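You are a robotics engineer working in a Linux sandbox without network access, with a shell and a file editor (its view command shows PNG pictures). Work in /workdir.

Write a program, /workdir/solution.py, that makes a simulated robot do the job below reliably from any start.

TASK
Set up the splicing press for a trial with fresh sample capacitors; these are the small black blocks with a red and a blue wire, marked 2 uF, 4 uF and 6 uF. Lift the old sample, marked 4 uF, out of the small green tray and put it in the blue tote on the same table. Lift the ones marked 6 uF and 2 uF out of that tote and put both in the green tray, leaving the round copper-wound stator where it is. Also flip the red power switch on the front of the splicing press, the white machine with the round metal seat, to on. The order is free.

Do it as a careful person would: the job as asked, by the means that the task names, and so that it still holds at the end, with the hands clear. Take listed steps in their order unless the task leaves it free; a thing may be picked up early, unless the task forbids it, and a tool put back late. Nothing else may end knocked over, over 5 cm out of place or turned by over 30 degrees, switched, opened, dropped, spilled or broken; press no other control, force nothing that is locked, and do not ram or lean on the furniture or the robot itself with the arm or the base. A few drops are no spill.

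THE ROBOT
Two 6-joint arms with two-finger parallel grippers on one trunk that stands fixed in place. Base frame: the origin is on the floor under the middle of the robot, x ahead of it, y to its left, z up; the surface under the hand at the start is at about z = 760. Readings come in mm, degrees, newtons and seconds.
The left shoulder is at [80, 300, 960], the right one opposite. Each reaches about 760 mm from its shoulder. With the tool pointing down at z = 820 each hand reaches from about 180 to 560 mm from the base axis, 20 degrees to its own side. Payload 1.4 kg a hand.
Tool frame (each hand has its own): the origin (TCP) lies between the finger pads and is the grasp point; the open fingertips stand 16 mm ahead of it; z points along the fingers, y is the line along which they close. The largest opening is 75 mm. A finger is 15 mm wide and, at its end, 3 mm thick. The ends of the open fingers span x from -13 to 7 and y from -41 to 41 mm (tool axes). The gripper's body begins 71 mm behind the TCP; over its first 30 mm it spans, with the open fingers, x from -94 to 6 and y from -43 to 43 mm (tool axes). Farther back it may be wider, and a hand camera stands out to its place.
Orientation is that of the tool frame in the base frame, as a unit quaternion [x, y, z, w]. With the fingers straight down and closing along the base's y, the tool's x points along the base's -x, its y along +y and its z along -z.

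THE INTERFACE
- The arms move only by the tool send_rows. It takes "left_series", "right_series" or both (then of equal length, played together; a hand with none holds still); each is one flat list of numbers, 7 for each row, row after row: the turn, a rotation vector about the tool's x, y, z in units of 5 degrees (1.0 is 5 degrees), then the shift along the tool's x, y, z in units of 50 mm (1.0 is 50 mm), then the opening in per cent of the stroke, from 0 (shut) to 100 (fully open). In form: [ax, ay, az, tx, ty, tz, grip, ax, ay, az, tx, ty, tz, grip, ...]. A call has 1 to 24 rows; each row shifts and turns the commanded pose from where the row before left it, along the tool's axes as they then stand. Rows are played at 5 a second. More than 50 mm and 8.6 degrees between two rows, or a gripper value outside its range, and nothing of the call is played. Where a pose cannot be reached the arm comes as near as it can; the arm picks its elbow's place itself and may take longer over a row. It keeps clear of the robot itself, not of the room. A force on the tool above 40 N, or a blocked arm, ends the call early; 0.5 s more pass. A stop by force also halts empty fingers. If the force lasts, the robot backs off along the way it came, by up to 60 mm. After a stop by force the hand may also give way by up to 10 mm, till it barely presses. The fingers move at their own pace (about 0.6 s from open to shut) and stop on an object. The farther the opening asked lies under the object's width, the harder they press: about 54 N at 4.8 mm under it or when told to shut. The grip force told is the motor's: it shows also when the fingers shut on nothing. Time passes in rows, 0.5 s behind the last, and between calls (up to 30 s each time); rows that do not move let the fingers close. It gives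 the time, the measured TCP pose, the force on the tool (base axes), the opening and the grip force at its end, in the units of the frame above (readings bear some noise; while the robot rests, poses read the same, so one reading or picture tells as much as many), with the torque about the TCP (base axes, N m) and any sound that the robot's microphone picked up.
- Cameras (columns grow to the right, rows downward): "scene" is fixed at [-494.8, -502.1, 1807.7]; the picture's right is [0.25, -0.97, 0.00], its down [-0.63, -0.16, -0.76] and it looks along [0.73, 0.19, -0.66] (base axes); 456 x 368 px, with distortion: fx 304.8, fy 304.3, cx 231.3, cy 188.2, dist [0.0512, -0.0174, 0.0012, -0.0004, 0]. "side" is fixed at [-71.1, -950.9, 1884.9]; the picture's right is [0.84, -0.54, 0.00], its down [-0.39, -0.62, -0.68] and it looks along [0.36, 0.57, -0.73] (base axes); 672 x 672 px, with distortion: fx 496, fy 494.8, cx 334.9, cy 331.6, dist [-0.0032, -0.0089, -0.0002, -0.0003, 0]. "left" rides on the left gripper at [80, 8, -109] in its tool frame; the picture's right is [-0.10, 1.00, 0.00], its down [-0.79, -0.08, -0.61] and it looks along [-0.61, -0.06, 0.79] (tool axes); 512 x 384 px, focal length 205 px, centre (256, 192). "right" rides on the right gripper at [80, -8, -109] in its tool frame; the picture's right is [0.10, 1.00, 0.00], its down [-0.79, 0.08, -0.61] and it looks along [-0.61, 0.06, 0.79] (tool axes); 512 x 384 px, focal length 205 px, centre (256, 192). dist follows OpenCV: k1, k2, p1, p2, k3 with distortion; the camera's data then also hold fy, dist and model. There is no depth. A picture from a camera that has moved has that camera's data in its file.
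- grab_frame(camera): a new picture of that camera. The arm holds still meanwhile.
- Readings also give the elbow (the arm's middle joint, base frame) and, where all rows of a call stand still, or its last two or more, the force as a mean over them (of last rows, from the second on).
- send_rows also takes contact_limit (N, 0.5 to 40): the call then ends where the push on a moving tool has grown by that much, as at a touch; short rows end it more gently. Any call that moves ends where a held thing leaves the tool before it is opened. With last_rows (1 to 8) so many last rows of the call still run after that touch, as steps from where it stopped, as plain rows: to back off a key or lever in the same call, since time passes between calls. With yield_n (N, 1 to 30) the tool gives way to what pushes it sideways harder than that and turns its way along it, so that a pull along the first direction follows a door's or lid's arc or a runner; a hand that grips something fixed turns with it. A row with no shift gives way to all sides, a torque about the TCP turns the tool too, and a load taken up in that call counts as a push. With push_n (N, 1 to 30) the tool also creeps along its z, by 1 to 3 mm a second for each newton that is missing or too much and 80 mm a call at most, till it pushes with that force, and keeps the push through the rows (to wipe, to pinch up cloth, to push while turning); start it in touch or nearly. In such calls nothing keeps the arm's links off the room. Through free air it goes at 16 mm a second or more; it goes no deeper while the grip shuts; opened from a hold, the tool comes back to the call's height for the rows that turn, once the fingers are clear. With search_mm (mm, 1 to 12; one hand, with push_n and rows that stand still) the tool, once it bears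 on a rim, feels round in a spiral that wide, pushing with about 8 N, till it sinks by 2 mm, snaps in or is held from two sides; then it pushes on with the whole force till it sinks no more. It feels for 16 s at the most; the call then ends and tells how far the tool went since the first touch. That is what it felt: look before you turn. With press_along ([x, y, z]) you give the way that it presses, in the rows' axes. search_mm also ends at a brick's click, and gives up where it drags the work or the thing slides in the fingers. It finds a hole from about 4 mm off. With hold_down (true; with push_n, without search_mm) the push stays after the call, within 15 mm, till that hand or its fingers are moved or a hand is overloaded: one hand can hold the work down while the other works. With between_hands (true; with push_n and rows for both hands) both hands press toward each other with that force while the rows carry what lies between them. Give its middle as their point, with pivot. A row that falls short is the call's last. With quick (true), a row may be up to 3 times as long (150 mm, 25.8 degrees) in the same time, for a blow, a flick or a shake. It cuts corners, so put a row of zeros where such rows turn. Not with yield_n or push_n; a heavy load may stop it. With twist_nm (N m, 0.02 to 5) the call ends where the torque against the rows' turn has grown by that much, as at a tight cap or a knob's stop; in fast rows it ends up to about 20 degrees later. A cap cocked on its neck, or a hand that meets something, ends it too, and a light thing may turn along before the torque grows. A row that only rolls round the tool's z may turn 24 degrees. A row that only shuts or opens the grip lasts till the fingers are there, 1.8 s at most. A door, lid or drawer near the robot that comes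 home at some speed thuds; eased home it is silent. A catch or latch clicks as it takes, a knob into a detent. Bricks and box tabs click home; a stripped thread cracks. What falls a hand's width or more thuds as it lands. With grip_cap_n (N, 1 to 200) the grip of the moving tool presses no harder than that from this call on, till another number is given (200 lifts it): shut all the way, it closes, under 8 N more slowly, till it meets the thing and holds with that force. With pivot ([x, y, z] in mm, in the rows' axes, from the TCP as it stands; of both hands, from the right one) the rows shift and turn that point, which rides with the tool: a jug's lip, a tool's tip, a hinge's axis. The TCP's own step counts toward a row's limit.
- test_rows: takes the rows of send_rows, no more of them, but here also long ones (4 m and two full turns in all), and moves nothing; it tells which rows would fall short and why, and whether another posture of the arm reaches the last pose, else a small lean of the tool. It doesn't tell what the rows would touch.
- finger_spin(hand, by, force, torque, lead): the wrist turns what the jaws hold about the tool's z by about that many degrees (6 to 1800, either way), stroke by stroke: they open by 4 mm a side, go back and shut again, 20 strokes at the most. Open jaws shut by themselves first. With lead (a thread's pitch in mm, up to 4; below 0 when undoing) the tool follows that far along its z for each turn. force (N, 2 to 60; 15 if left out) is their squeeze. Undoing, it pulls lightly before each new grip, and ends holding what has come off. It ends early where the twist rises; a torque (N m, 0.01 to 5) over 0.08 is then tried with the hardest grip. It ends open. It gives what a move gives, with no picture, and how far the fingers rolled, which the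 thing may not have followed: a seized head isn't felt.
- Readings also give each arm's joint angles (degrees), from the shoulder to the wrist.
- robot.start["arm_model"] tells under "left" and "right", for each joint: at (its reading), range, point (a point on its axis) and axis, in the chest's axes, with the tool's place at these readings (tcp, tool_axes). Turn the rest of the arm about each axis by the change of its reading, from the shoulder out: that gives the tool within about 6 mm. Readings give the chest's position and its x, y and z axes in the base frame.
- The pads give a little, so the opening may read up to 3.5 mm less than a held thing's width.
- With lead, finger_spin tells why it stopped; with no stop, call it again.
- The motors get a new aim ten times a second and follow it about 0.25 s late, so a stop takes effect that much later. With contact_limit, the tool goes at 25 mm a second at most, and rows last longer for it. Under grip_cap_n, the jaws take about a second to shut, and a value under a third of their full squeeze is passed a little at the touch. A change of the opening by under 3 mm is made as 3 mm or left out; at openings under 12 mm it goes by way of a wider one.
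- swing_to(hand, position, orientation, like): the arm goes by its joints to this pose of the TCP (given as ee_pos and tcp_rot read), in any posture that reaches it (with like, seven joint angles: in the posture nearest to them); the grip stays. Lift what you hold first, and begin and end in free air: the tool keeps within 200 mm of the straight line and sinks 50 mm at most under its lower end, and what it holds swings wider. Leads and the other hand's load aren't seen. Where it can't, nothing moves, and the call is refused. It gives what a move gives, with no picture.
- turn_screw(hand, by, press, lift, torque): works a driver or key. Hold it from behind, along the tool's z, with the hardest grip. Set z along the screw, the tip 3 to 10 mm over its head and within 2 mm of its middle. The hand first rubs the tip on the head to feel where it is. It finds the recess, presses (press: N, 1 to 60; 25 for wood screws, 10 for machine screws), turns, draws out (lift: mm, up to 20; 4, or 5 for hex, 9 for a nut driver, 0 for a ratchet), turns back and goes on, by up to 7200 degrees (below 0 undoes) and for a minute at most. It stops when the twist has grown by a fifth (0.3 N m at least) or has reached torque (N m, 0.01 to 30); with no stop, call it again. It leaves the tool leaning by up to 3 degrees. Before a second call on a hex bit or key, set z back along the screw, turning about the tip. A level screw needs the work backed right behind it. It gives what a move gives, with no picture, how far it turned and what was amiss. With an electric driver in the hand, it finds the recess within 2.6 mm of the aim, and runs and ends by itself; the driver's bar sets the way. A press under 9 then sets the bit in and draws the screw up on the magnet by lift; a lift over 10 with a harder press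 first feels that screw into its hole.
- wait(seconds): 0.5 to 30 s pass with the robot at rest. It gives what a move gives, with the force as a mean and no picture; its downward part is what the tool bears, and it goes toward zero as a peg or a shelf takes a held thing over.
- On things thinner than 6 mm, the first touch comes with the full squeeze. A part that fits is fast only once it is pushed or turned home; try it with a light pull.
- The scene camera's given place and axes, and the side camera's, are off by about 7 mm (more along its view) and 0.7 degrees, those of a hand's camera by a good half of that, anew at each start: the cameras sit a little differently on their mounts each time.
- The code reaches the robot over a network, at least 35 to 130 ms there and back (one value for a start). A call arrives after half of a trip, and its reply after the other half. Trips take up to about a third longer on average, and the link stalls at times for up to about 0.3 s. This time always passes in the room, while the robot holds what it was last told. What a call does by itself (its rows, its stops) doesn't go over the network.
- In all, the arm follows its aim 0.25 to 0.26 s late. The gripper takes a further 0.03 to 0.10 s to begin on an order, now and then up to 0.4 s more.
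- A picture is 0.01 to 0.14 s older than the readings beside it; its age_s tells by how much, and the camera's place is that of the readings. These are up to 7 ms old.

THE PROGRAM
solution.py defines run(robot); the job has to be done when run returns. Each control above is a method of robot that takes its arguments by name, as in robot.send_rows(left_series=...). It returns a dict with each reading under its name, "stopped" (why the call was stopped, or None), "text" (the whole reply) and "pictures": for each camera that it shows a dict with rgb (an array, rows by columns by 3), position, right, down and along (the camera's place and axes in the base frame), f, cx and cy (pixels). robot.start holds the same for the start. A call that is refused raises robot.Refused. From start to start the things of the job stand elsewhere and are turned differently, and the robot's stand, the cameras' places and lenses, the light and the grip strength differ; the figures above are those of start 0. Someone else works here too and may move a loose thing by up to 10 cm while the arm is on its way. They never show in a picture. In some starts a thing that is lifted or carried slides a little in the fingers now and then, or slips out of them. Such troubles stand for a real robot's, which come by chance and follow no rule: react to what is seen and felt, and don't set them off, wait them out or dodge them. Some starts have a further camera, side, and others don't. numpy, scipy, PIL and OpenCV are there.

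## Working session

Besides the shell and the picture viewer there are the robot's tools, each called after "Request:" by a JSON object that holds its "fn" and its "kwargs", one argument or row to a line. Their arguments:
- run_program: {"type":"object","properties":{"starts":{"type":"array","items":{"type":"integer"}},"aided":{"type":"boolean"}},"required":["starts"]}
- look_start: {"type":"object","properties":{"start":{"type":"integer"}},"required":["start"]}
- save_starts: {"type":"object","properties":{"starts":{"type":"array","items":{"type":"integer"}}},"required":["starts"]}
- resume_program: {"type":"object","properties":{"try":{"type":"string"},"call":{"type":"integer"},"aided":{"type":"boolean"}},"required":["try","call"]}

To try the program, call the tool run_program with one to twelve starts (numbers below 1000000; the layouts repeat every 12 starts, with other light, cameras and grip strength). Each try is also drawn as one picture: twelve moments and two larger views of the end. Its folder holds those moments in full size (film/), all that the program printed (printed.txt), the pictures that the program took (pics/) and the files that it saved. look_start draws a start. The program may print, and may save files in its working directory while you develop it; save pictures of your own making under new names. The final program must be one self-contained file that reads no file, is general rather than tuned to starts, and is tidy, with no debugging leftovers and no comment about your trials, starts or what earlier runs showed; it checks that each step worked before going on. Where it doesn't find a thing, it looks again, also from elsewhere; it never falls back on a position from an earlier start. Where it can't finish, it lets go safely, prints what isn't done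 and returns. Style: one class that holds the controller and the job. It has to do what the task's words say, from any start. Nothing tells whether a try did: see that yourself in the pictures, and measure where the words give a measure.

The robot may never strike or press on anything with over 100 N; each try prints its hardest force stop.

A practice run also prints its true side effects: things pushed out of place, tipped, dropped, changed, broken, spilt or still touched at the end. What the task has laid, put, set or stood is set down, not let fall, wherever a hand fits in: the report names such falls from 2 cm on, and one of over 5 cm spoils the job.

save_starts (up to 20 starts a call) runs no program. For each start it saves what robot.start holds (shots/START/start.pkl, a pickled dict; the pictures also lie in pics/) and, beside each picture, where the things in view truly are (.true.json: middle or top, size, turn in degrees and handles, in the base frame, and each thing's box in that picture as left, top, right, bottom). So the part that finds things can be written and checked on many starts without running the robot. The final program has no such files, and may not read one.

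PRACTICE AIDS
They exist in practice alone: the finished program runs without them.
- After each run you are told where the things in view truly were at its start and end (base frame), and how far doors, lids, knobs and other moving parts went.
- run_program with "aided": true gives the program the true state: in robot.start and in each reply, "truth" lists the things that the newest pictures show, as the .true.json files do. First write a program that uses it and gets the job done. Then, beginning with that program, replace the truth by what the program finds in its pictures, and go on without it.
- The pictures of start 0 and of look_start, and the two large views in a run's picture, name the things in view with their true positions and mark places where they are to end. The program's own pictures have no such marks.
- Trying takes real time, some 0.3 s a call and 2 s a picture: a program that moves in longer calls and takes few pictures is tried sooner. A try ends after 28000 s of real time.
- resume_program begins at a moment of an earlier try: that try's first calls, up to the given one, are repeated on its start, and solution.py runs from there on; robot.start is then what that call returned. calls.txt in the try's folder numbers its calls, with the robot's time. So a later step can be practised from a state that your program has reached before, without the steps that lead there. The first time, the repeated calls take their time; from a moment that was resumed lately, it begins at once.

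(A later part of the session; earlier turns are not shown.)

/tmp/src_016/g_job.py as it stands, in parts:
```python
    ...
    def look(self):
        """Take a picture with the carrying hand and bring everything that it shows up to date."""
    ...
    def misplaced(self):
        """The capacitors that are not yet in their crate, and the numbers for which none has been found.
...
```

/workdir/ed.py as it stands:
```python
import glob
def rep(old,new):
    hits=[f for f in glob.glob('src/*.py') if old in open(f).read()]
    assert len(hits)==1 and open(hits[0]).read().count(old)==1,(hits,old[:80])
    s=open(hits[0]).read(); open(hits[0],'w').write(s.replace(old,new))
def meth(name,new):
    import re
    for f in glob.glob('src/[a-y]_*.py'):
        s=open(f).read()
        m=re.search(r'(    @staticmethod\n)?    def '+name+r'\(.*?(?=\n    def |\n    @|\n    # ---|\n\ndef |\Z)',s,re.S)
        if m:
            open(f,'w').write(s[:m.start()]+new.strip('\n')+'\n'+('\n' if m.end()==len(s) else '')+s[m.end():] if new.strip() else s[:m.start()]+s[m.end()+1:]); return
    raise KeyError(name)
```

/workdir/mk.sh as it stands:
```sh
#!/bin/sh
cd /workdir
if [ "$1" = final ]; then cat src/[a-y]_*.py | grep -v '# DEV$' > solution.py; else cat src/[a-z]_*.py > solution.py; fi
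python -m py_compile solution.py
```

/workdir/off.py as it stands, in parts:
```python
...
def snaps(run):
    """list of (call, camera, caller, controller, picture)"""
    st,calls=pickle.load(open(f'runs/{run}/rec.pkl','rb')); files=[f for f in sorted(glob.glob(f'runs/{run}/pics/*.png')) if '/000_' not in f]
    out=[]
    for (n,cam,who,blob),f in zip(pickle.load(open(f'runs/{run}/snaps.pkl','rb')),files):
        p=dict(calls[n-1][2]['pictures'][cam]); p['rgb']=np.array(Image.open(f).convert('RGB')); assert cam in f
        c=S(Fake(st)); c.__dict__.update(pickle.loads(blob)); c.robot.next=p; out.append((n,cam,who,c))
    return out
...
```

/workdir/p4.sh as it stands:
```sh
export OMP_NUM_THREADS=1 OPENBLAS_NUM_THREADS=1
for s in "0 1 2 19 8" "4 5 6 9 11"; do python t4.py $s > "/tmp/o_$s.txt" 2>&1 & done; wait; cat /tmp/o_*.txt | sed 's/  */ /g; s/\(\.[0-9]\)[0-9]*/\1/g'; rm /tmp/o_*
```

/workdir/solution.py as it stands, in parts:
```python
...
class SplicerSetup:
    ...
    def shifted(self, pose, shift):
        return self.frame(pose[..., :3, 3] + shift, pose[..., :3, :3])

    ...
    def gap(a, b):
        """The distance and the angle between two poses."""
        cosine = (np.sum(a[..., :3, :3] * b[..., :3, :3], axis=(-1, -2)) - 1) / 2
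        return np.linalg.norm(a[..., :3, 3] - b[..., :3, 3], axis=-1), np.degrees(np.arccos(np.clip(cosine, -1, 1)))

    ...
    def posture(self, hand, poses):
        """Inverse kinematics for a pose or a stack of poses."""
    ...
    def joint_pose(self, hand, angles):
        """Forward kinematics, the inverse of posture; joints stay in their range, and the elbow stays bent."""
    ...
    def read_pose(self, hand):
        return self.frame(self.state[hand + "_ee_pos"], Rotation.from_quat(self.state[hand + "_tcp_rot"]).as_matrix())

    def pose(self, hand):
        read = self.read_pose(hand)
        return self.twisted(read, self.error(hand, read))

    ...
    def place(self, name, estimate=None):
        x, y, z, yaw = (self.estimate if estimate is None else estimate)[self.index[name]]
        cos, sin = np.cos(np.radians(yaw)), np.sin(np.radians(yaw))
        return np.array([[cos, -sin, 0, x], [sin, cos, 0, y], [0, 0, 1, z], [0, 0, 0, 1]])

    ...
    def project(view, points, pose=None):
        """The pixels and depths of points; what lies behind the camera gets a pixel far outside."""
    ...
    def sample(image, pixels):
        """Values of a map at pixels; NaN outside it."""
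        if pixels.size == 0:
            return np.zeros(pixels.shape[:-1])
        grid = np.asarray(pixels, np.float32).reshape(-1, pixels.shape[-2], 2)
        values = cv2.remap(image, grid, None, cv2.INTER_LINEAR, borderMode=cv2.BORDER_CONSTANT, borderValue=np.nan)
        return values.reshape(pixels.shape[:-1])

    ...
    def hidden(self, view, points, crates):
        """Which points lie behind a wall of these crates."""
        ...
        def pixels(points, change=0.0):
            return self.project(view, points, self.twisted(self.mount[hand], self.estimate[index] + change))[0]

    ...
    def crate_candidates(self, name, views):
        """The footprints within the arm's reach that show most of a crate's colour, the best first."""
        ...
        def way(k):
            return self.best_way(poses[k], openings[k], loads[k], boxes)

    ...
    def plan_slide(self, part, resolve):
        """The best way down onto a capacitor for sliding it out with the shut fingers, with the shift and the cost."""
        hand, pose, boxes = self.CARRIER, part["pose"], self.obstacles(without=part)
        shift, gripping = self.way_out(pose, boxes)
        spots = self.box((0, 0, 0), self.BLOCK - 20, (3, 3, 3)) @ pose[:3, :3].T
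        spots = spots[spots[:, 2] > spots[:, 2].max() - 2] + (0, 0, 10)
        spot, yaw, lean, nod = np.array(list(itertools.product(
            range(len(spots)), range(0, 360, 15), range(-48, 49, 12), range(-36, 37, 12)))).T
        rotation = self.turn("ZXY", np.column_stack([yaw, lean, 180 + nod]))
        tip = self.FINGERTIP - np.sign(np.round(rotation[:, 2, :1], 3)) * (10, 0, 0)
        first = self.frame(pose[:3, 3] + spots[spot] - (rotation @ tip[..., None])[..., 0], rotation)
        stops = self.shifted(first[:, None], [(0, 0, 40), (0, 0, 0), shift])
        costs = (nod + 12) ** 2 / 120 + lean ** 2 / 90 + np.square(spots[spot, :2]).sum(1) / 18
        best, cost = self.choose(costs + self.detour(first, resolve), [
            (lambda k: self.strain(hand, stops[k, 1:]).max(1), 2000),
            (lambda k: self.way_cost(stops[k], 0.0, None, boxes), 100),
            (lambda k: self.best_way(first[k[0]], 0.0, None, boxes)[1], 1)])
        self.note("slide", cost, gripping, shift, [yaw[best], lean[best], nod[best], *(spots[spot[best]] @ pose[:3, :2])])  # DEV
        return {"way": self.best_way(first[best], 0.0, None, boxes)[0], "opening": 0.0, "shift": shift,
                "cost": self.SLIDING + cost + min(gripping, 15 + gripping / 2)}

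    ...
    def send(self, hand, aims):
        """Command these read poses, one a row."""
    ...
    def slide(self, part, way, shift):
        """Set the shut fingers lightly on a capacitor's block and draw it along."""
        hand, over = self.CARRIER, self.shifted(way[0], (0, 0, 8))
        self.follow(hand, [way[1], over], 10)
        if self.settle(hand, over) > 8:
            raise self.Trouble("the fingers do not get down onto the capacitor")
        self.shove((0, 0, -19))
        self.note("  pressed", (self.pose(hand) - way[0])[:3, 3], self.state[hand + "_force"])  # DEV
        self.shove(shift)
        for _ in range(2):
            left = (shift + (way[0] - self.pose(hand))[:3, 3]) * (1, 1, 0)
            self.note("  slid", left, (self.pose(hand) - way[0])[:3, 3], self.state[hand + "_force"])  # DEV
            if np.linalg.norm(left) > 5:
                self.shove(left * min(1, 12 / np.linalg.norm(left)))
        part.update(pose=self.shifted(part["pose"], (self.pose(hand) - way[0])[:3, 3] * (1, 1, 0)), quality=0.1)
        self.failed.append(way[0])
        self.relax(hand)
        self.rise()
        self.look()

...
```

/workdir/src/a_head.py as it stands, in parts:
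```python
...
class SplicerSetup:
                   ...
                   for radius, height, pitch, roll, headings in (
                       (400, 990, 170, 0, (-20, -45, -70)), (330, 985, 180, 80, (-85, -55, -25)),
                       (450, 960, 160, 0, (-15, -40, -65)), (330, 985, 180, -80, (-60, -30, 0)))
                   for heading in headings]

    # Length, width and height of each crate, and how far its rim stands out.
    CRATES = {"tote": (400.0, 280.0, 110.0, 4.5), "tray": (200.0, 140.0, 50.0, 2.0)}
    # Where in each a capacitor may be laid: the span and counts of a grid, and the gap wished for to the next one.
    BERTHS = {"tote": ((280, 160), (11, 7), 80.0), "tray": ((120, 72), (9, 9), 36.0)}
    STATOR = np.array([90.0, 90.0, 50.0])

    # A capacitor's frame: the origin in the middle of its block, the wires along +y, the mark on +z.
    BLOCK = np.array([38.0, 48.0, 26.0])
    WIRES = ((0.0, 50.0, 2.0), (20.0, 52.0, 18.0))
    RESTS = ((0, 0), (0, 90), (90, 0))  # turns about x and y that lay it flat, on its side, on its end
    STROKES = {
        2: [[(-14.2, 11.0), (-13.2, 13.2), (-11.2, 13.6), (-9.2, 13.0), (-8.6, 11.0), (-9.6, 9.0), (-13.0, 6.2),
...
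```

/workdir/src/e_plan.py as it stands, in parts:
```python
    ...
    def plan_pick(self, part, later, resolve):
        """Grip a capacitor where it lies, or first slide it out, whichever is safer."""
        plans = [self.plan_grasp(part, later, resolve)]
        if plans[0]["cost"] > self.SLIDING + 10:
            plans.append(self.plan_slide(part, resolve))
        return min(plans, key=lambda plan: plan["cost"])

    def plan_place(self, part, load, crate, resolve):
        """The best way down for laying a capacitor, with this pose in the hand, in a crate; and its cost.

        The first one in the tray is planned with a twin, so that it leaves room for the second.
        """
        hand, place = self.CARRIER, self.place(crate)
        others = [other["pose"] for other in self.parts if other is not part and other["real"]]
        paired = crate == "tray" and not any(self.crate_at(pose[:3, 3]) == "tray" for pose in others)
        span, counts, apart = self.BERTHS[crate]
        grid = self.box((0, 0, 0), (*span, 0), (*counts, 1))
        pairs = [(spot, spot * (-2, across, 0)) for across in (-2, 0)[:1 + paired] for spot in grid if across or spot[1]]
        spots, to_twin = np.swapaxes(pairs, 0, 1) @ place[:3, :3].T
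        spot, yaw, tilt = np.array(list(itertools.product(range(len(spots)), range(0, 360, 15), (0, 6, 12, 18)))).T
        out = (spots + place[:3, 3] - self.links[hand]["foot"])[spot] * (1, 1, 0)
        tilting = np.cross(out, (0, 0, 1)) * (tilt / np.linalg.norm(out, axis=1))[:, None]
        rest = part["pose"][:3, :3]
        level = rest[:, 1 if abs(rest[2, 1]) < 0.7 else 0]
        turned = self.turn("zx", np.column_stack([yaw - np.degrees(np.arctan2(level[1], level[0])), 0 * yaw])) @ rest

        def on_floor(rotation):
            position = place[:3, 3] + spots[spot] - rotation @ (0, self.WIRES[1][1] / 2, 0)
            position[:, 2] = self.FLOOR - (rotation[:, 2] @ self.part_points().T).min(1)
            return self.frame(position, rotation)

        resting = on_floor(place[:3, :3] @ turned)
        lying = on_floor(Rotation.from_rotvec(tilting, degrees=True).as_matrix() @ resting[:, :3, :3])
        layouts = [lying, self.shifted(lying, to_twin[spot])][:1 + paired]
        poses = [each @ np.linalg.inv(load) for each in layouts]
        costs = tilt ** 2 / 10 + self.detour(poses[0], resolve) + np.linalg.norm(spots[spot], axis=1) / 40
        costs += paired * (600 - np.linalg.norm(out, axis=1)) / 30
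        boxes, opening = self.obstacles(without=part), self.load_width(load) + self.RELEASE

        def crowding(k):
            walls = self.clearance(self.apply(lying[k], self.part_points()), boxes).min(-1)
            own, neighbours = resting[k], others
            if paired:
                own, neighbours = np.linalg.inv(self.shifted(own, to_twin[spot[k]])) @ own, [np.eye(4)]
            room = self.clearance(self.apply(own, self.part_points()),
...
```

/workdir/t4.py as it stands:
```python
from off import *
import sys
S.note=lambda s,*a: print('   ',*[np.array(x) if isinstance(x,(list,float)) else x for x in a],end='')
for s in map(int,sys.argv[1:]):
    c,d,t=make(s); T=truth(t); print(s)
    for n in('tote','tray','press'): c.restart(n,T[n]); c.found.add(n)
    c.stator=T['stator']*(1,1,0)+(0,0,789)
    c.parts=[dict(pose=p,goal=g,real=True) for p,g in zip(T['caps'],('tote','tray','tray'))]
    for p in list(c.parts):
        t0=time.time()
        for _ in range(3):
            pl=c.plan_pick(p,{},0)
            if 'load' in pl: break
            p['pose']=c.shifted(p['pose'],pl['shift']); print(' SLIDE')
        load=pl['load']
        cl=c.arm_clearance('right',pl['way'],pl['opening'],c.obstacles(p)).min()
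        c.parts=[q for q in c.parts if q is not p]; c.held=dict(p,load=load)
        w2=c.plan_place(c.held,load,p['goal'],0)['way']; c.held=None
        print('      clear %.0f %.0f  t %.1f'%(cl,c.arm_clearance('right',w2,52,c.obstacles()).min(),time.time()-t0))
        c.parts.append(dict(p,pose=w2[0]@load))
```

```bash
cd /workdir && cat > e.py <<'E'
from ed import *
rep('((120, 72), (9, 9), 36.0)','((120, 36), (9, 5), 36.0)')
rep('costs += paired * (600 - np.linalg.norm(out, axis=1)) / 30','costs += paired * (600 - radius) / 30 + (crate != part["goal"]) * np.abs(radius - 420) / 10')
rep('''        tilting = np.cross(out, (0, 0, 1)) * (tilt / np.linalg.norm(out, axis=1))[:, None]
''','''        radius = np.linalg.norm(out, axis=1)
        tilting = np.cross(out, (0, 0, 1)) * (tilt / radius)[:, None]
''')
rep('''        The first one in the tray is planned with a twin, so that it leaves room for the second.
''','''        The first one in the tray is planned with a twin, so that it leaves room for the second. One that is only laid
        aside goes where it is easy to reach.
''')
E
python e.py; grep -v "settle\|search\|travel" runs/016_start511/log.txt | sed "s/{.*}//" | cut -c1-110 | awk '$1>143 && $1<234' | grep -v "MW 4\|slid " ; grep "MW 6" runs/016_start511/log.txt | head -3
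```

```text
144.0 view 107 right [ 366. -558.8 923.9]  #28
144.0      part [ 340.5 -557.4 776.4] yaw 108 up 1.0 m0.66 a0.92 s1.00 q2.37 MW 6 True
144.0      part [ 441.6 -693.9 777. ] yaw -84 up 1.0 m0.79 a0.89 s0.58 q1.48  None True
144.0 grasp 70.5 3.2 [180. -20. -14. 14.  9. 30.] [0. 0.]
144.0 slide 0.2 8.0 [ -6.5 -24.1  0. ] [270.  0. -12. -0. -0.]
149.8 view 111 right [ 364.8 -551.1 840.9]  #29
149.8      part [ 341.8 -556.7 775.9] yaw 107 up 1.0 m0.61 a0.73 s0.90 q2.18 MW 6 True
149.8 grasp 76.5 3.2 [180. -20. -14. 14.  9. 30.] [0. 0.]
149.8 slide 0.4 8.0 [ -6.5 -24.1  0. ] [270.  0. -12. -0. -0.]
155.6   pressed [ 0.1 -1.  0.1] [-1.9 0.2 7.3]
161.3 view 120 right [ 363.3 -577.4 920.5]  #30
161.3      part [ 338.2 -581.1 776.4] yaw 106 up 1.0 m0.71 a0.92 s1.00 q2.42 MW 6 True
161.3      part [ 418. -673.5 776.9] yaw 6 up 1.0 m0.77 a0.84 s0.67 q2.03 MW None True
161.3 grasp 41.8 21.4 [ 0. -30.  7.  0. -9. 20.] [0. 0.]
161.3 slide 0.0 13.1 [-24.1 -6.5  0. ] [330.  0. -12. -0. -0.]
167.2 view 122 right [ 362.5 -578.  924.3]  #31
167.2      part [ 416.8 -671.6 776.5] yaw 15 up 1.0 m0.77 a0.83 s1.00 q2.36 MW None True
167.2      part [ 339.2 -580.8 776.3] yaw 104 up 1.0 m0.69 a0.77 s1.00 q2.32 MW 6 True
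167.2 grasp 43.1 21.4 [ 0. -30.  7.  0. -9. 20.] [0. 0.]
167.2 slide 0.2 14.1 [-24.1 -6.5  0. ] [330.  0. -12. -0. -0.]
173.0 view 125 right [ 368.7 -579.6 847.7]  #32
173.0      part [ 341.2 -581.2 775.6] yaw 106 up 1.0 m0.69 a1.00 s0.96 q2.45 MW 6 True
173.0      part [ 418. -672.7 776.5] yaw 17 up 1.0 m0.76 a0.73 s1.00 q2.35 MW None True
173.0 grasp 49.0 21.4 [ 0. -30.  7.  0. -9. 20.] [0. 0.]
173.0 slide 1.1 14.1 [-25.  0.  0.] [330.  0. -12. -0. -0.]
180.9   pressed [-0. -1.1 -0. ] [-0.7 -1.  6.6]
187.8 view 136 right [ 345.6 -579.8 919.5]  #33
187.8      part [ 416.8 -672.  776.4] yaw 15 up 1.0 m0.76 a0.81 s1.00 q2.34 MW None True
187.8      part [ 319.5 -583.1 776.3] yaw 105 up 1.0 m0.70 a0.73 s1.00 q2.32 MW 6 True
187.8 grasp 4.5 120.0 [ 0. 0. 0. 0. 0. 30.] [0. 0.]
193.3 view 138 right [ 337.6 -579.3 930.4]  #34
193.3      part [ 319.6 -582.5 776.6] yaw 106 up 1.0 m0.79 a0.90 s1.00 q2.45 MW 6 True
193.3      part [ 418.1 -671.8 776.4] yaw 10 up 1.0 m0.76 a0.88 s1.00 q2.38 MW 2 True
193.3 grasp 90.4 19.9 [180. -10. -14.  0. -9. 20.] [0. 0.]
193.3 slide 8.4 10.3 [24.1 6.5 0. ] [300.  0. -12. -0. -0.]
201.2 view 140 right [ 347.3 -576.7 923.8]  #35
201.2      part [ 319.3 -582.9 776.2] yaw 107 up 1.0 m0.72 a0.92 s1.00 q2.41 MW 6 True
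201.2 grasp 102.2 19.9 [180. -10. -14.  0. -9. 20.] [0. 0.]
201.2 slide 1.4 9.2 [24.1 6.5 0. ] [300.  0. -12. -0. -0.]
208.8 view 143 right [ 347.5 -579.9 847.2]  #36
208.8      part [ 320.3 -584.5 775.6] yaw 107 up 1.0 m0.69 a0.93 s1.00 q2.46 MW 6 True
208.8 grasp 104.4 19.9 [180. -10. -14.  0. -9. 30.] [0. 0.]
208.8 slide 1.4 9.9 [24.1 6.5 0. ] [300.  0. -12. -0. -0.]
217.7   pressed [ 0.8 -1.7 1.3] [ 0.3 -0.9 8.1]
223.5 view 152 right [ 369.2 -579.7 919.6]  #37
223.5      part [ 342.3 -581.6 776.2] yaw 107 up 1.0 m0.71 a0.94 s1.00 q2.42 MW 6 True
223.5 grasp 21.7 21.4 [ 0. -30.  0.  0. -9. 30.] [0. 0.]
228.2 view 154 right [ 350.7 -583.3 923.6]  #38
228.2      part [ 345.7 -581.7 776.5] yaw 106 up 1.0 m0.75 a0.77 s1.00 q2.39 MW 6 True
228.2      part [ 422.7 -672.1 776.3] yaw 6 up 1.0 m0.69 a0.73 s1.00 q2.27 MW 2 True
228.2 grasp 17.7 21.4 [ 0. -30.  0.  0. -9. 30.] [0. 0.]
233.2 view 158 right [ 353.8 -582.1 826.5]  #39
233.2      part [ 347.9 -580.5 775.7] yaw 107 up 1.0 m0.77 a0.90 s1.00 q2.53 MW 6 True
233.2      part [ 426.4 -671.5 775.3] yaw 6 up 1.0 m0.79 a0.93 s1.00 q2.52 MW 2 True
233.2 grasp 16.6 21.4 [ 0. -30.  0.  0. -9. 30.] [0. 0.]
 85.0      part [ 342.4 -552.3 776.2] yaw 104 up 1.0 m0.75 a0.90 s1.00 q2.39 MW 6 True
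 90.3      part [ 346.1 -554.5 775.4] yaw 108 up 1.0 m0.79 a0.95 s0.77 q2.29 MW 6 True
144.0      part [ 340.5 -557.4 776.4] yaw 108 up 1.0 m0.66 a0.92 s1.00 q2.37 MW 6 True
```

```bash
cd /workdir && cat > t28.py <<'E'
from off import *
S.note=lambda s,*a: print('  ',*['%.0f'%x if isinstance(x,float) else x for x in a])
for n,cam,who,c in snaps('016_start511'):
    if n in(55,107,122,136,138):
        c.look(); w,m=c.misplaced(); t=time.time(); later={}; print(n,w[0]['name']); c.plan_pick(w[0],later,0); print('  t %.1f'%(time.time()-t),len(later),sorted(int(x) for x in later.values()))
E
python t28.py; sh p4.sh 2>&1 | sed 's/  */ /g; s/\.\([] ]\)/\1/g; s/slide.*place/place/' | cut -c1-110
```

```text
55 6 uF
   grasp 21 10 [  0. -30.  -7.   0.  -9.  30.] [-3.3  4.6]
  t 5.5 27 [9, 10, 26, 28, 30, 53, 60, 77, 83, 84, 105, 120, 120, 120, 120, 120, 120, 120, 120, 120, 120, 120, 120, 120, 120, 120, 120]
107 6 uF
   grasp 63 0 [180. -20. -14.  14.   9.  30.] [0. 0.]
   slide 0 8 [ -6.5 -24.1   0. ] [np.int64(270), np.int64(0), np.int64(-12), np.float64(-0.005551238677127666), np.float64(-0.0011093721970956937)]
  t 5.9 20 [0, 9, 9, 25, 25, 26, 56, 67, 67, 70, 75, 80, 84, 93, 120, 120, 120, 120, 120, 120]
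122 6 uF
   grasp 33 9 [  0. -30.   7.   0.  -9.  30.] [0. 0.]
   slide 0 14 [-24.1  -6.5   0. ] [np.int64(330), np.int64(0), np.int64(-12), np.float64(-0.007856746207422388), np.float64(-0.003643999140381111)]
  t 6.1 21 [8, 29, 30, 36, 60, 67, 69, 76, 82, 83, 93, 120, 120, 120, 120, 120, 120, 120, 120, 120, 120]
136 6 uF
   grasp 40 68 [  0. -10.   7.   0.  -9.  20.] [0. 0.]
   slide 0 12 [24.1  6.5  0. ] [np.int64(300), np.int64(0), np.int64(-12), np.float64(-0.005254108592146327), np.float64(-0.0015602064721358274)]
  t 11.6 48 [24, 29, 30, 57, 60, 67, 68, 71, 73, 74, 81, 83, 120, 120, 120, 120, 120, 120, 120, 120, 120, 120, 120, 120, 120, 120, 120, 120, 120, 120, 120, 120, 120, 120, 120, 120, 120, 120, 120, 120, 120, 120, 120, 120, 120, 120, 120, 120]
138 6 uF
   grasp 15 64 [  0. -10.   7.   0.  -9.  30.] [0. 0.]
  t 10.4 45 [27, 29, 34, 45, 55, 59, 63, 68, 69, 70, 70, 75, 81, 83, 120, 120, 120, 120, 120, 120, 120, 120, 120, 120, 120, 120, 120, 120, 120, 120, 120, 120, 120, 120, 120, 120, 120, 120, 120, 120, 120, 120, 120, 120, 120]
0
 grasp 32.2 0.0 [180 -10 0 14 9 30] [0 0] place 15.1 [-28 53.3] 285 0 [0 0] clear 16 11 t 1.2
 grasp 23.9 0.0 [ 0 -30 7 0 -9 30] [0 0] place 37.1 [-30 -9] 300 0 [0 0] clear 15 12 t 2.0
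 grasp 10.0 0.0 [ 0 -20 0 0 -9 30] [0 0] place 12.2 [45 -9] 300 0 [0 0] clear 15 10 t 0.4
1
 grasp 34.8 0.0 [180 0 7 0 9 30] [-55.8 -22.5] place 4.2 [-28 53.3] 270 0 [0 0] clear 10 19 t 0.6
 grasp 8.7 22.4 [ 0 -20 0 0 -9 30] [0 0] place 84.9 [-30 -9] 285 18 [-25.9 -33.5] clear 20 8 t 3.5
 grasp 7.4 2.2 [ 0 -20 0 0 0 30] [0 0] place 22.2 [45 -9] 285 0 [-38.8 -30.6] clear 15 8 t 0.8
2
 grasp 22.1 0.0 [ 0 -10 0 0 0 30] [-14.9 3.8] place 8.1 [-28 -0] 270 0 [0 0] clear 12 32 t 0.3
 grasp 5.7 0.0 [ 0 -20 0 0 0 30] [0 0] place 37.9 [-30 0] 90 0 [-23.1 7.1] clear 17 8 t 0.6
 grasp 11.1 0.0 [ 0 -20 -7 0 0 30] [-12.8 12.5] place 9.9 [45 0] 90 0 [0 0] clear 19 11 t 0.2
19
 grasp 40.2 0.0 [ 0 -30 0 0 -9 30] [-49.5 -34.3] place 4.5 [-28 53.3] 270 0 [0 0] clear 8 18 t 0.4
 grasp 23.4 1.0 [ 0 -30 7 0 -9 30] [0 0] place 42.0 [30 9] 90 12 [-47.7 -36.7] clear 14 10 t 2.3
 grasp 18.6 3.1 [ 0 -30 0 0 -9 30] [-15.7 21.7] place 23.1 [-45 9] 90 12 [-50.8 -32.3] clear 18 11 t 1.7
8
 grasp 36.3 0.0 [180 -10 0 14 0 30] [-29.1 -35.8] place 8.9 [-28 53.3] 90 0 [0 0] clear 11 32 t 0.8
 grasp 60.7 0.0 [180 0 -7 -14 0 30] [0 0] slide 1.2 8.6 [ 0 42 0] [315 0 0 0 0] SLIDE
 grasp 4.4 0.0 [180 -10 0 0 0 30] [0 0] place 28.1 [-30 9] 270 0 [-13.5 3.2] clear 14 10 t 1.7
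 grasp 7.9 3.2 [180 10 -7 0 0 30] [0 0] place 23.2 [30 -0] 255 6 [-2.3 0.2] clear 15 8 t 0.3
4
 grasp 20.2 0.0 [ 0 -10 0 0 -9 30] [-5 1.3] place 8.1 [-28 -0] 270 0 [0 0] clear 16 29 t 0.3
 grasp 7.6 0.0 [ 0 -20 0 0 0 30] [0 0] place 14.7 [-30 9] 90 0 [-13.6 4.3] clear 16 15 t 0.4
 grasp 11.1 0.0 [ 0 -20 -7 0 0 30] [-11 14.8] place 9.9 [45 0] 90 0 [0 0] clear 18 11 t 0.2
5
 grasp 20.9 0.0 [ 0 -20 0 0 0 30] [-11.7 -38.3] place 10.3 [-28 26.7] 270 0 [0 0] clear 21 20 t 0.3
 grasp 5.8 0.0 [ 0 -20 0 0 0 30] [0 0] place 15.6 [-30 9] 90 0 [-12.2 -38.1] clear 17 15 t 0.4
 grasp 6.8 0.0 [ 0 -20 0 0 0 30] [0 0] place 15.4 [45 9] 90 0 [-52.8 -28.9] clear 15 9 t 0.2
6
 grasp 22.3 0.0 [ 0 -10 0 0 -9 30] [0 0] place 16.8 [-28 0] 90 0 [0 0] clear 17 21 t 0.3
 grasp 7.8 0.0 [ 0 -20 0 0 0 30] [0 0] place 29.6 [30 9] 75 6 [0 0] clear 16 13 t 0.4
 grasp 9.7 5.9 [ 0 -20 0 0 -9 30] [0 0] place 25.9 [-45 -0] 75 12 [0 0] clear 16 10 t 0.6
9
 grasp 21.3 0.0 [ 0 -20 0 0 0 30] [-49 -35] place 18.1 [-28 0] 90 0 [0 0] clear 14 22 t 0.3
 grasp 7.6 0.0 [ 0 -20 0 0 0 30] [0 0] place 21.3 [-30 9] 90 6 [-49.7 -34 ] clear 15 16 t 0.4
 grasp 7.7 0.0 [ 0 -20 0 0 0 30] [0 0] place 15.4 [45 9] 90 0 [-46.2 -38.6] clear 15 9 t 0.3
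11
 grasp 24.2 0.0 [ 0 -20 0 0 0 30] [-29.9 7 ] place 11.7 [-28 26.7] 270 6 [-7.9 8.8] clear 15 21 t 0.3
 grasp 6.9 0.0 [ 0 -20 0 0 0 30] [0 0] place 16.2 [-30 9] 90 6 [-26.9 6.7] clear 16 17 t 0.3
 grasp 54.4 0.0 [ 0 -30 -14 -14 0 30] [-22.6 21.7] slide 4.8 30.6 [-15.5 58 0 ] [330 0 -36 0 0] SLIDE
 grasp 19.9 3.5 [180 0 7 0 9 30] [-29.3 24 ] place 23.5 [30 -9] 255 6 [-3.1 0.5] clear 19 10 t 0.8
```

```bash
cd /workdir && cat > e.py <<'E'
from ed import *
rep('''"cost": self.SLIDING + cost + min(gripping, 15 + gripping / 2)}''','''"cost": self.SLIDING + 8 * part.get("slides", 0) + cost + min(gripping, 15 + gripping / 2)}''')
rep('''        part.update(pose=self.shifted(part["pose"], (self.pose(hand) - way[0])[:3, 3] * (1, 1, 0)), quality=0.1)
''','''        part.update(pose=self.shifted(part["pose"], (self.pose(hand) - way[0])[:3, 3] * (1, 1, 0)), quality=0.1,
                    slides=part.get("slides", 0) + 1)
''')
E
python e.py; ./mk.sh final; awk 'length>120{print FNR": "$0}' solution.py
```

```text
255:         heading, swing, bend, wrist, lean, roll = np.moveaxis(angles - (0, 0, link["crook"], -link["crook"], 90, 0), -1, 0)
568:         slope = np.array([pixels(self.FINGER_APEX, step) - pixels(self.FINGER_APEX) for step in 0.1 * np.eye(6)]).T / 0.1
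611:         candidates = [self.estimate[self.index[name]]] * (name in self.found) + self.crate_candidates(name, views + [scene])
743:         redness[self.hidden(view, points, self.CRATES) | (self.sample(block, self.project(view, points)[0]) > 0)] = np.nan
868:         balls = np.array([(-44, 0, -120, 32), (-44, 0, -160, 34), (80, 0, -109, 20), (45, 0, -122, 12), (10, 0, -135, 12)])
963:         lowest = rotation[:, 2] @ self.FINGERTIP - 10 * np.abs(rotation[:, 2, 0]) - openings / 2 * np.abs(rotation[:, 2, 1])
990:             (lambda k: self.low_cost(poses[k], openings[k], loads[k], boxes), 60), (lambda k: way(k[0])[1], 1), (onward, 1)])
997:         shifts = np.array([self.turn("z", yaw) @ (length, 0, 0) for yaw in range(0, 360, 15) for length in (25, 42, 60)])
1053:         pairs = [(spot, spot * (-2, across, 0)) for across in (-2, 0)[:1 + paired] for spot in grid if across or spot[1]]
1165:             wanted, reached, aimed = self.posture(hand, np.array([goal, self.read_pose(hand), self.aim[hand]]))["angles"]
1201:         self.send(hand, self.joint_pose(hand, self.posture(hand, self.shifted(self.aim[hand], shares * shift))["angles"]))
1328:             hunch = 0.1 * (goal == part.get("goal")) - (goal == "tote") * self.gap(part["pose"], self.place("tray"))[0] / 1e4
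1516:         """Look at the panel from this much farther off than where the stroke begins; returns whether the lever is up."""
```

```bash
cd /workdir && cat > e.py <<'E'
from ed import *
rep('''        heading, swing, bend, wrist, lean, roll = np.moveaxis(angles - (0, 0, link["crook"], -link["crook"], 90, 0), -1, 0)
''','''        zeros = (0, 0, link["crook"], -link["crook"], 90, 0)
        heading, swing, bend, wrist, lean, roll = np.moveaxis(angles - zeros, -1, 0)
''')
rep('''        slope = np.array([pixels(self.FINGER_APEX, step) - pixels(self.FINGER_APEX) for step in 0.1 * np.eye(6)]).T / 0.1
''','''        nudged = np.array([pixels(self.FINGER_APEX, step) for step in 0.1 * np.eye(6)])
        slope = (nudged - pixels(self.FINGER_APEX)).T / 0.1
''')
rep('''        candidates = [self.estimate[self.index[name]]] * (name in self.found) + self.crate_candidates(name, views + [scene])
''','''        candidates = [self.estimate[self.index[name]]] if name in self.found else []
        candidates += self.crate_candidates(name, views + [scene])
''')
rep('''        redness[self.hidden(view, points, self.CRATES) | (self.sample(block, self.project(view, points)[0]) > 0)] = np.nan
''','''        covered = self.sample(block, self.project(view, points)[0]) > 0
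        redness[covered | self.hidden(view, points, self.CRATES)] = np.nan
''')
rep('''        balls = np.array([(-44, 0, -120, 32), (-44, 0, -160, 34), (80, 0, -109, 20), (45, 0, -122, 12), (10, 0, -135, 12)])
''','''        balls = np.array([(-44, 0, -120, 32), (-44, 0, -160, 34),
                          (80, 0, -109, 20), (45, 0, -122, 12), (10, 0, -135, 12)])
''')
rep('''        lowest = rotation[:, 2] @ self.FINGERTIP - 10 * np.abs(rotation[:, 2, 0]) - openings / 2 * np.abs(rotation[:, 2, 1])
''','''        up = rotation[:, 2]
        lowest = up @ self.FINGERTIP - 10 * np.abs(up[:, 0]) - openings / 2 * np.abs(up[:, 1])
''')
rep('''loads[k], boxes), 60), (lambda k: way(k[0])[1], 1), (onward, 1)])''','''loads[k], boxes), 60),
            (lambda k: way(k[0])[1], 1), (onward, 1)])''')
rep('''(length, 0, 0) for yaw in range(0, 360, 15) for length''','''(length, 0, 0)
                           for yaw in range(0, 360, 15) for length''')
rep('''        pairs = [(spot, spot * (-2, across, 0)) for across in (-2, 0)[:1 + paired] for spot in grid if across or spot[1]]
''','''        pairs = [(spot, -2 * spot) for spot in grid]
        pairs += [(spot, spot * (-2, 0, 0)) for spot in grid if paired and spot[1]]
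''')
rep('''            wanted, reached, aimed = self.posture(hand, np.array([goal, self.read_pose(hand), self.aim[hand]]))["angles"]
''','''            poses = np.array([goal, self.read_pose(hand), self.aim[hand]])
            wanted, reached, aimed = self.posture(hand, poses)["angles"]
''')
rep('''        self.send(hand, self.joint_pose(hand, self.posture(hand, self.shifted(self.aim[hand], shares * shift))["angles"]))
''','''        angles = self.posture(hand, self.shifted(self.aim[hand], shares * shift))["angles"]
        self.send(hand, self.joint_pose(hand, angles))
''')
rep('''            hunch = 0.1 * (goal == part.get("goal")) - (goal == "tote") * self.gap(part["pose"], self.place("tray"))[0] / 1e4
''','''            from_tray = self.gap(part["pose"], self.place("tray"))[0]
            hunch = 0.1 * (goal == part.get("goal")) - (goal == "tote") * from_tray / 1e4
''')
rep('''Look at the panel from this much farther off than where the stroke begins; returns whether the lever is up.''','''Look at the panel from this far behind where the stroke begins; returns whether the lever is up.''')
E
python e.py; ./mk.sh final; awk 'length>120{print FNR": "$0}' solution.py; grep -n "DEV\|note\|pickle\|open(\|kinds" solution.py; ./mk.sh
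```

```text
(no output)
```

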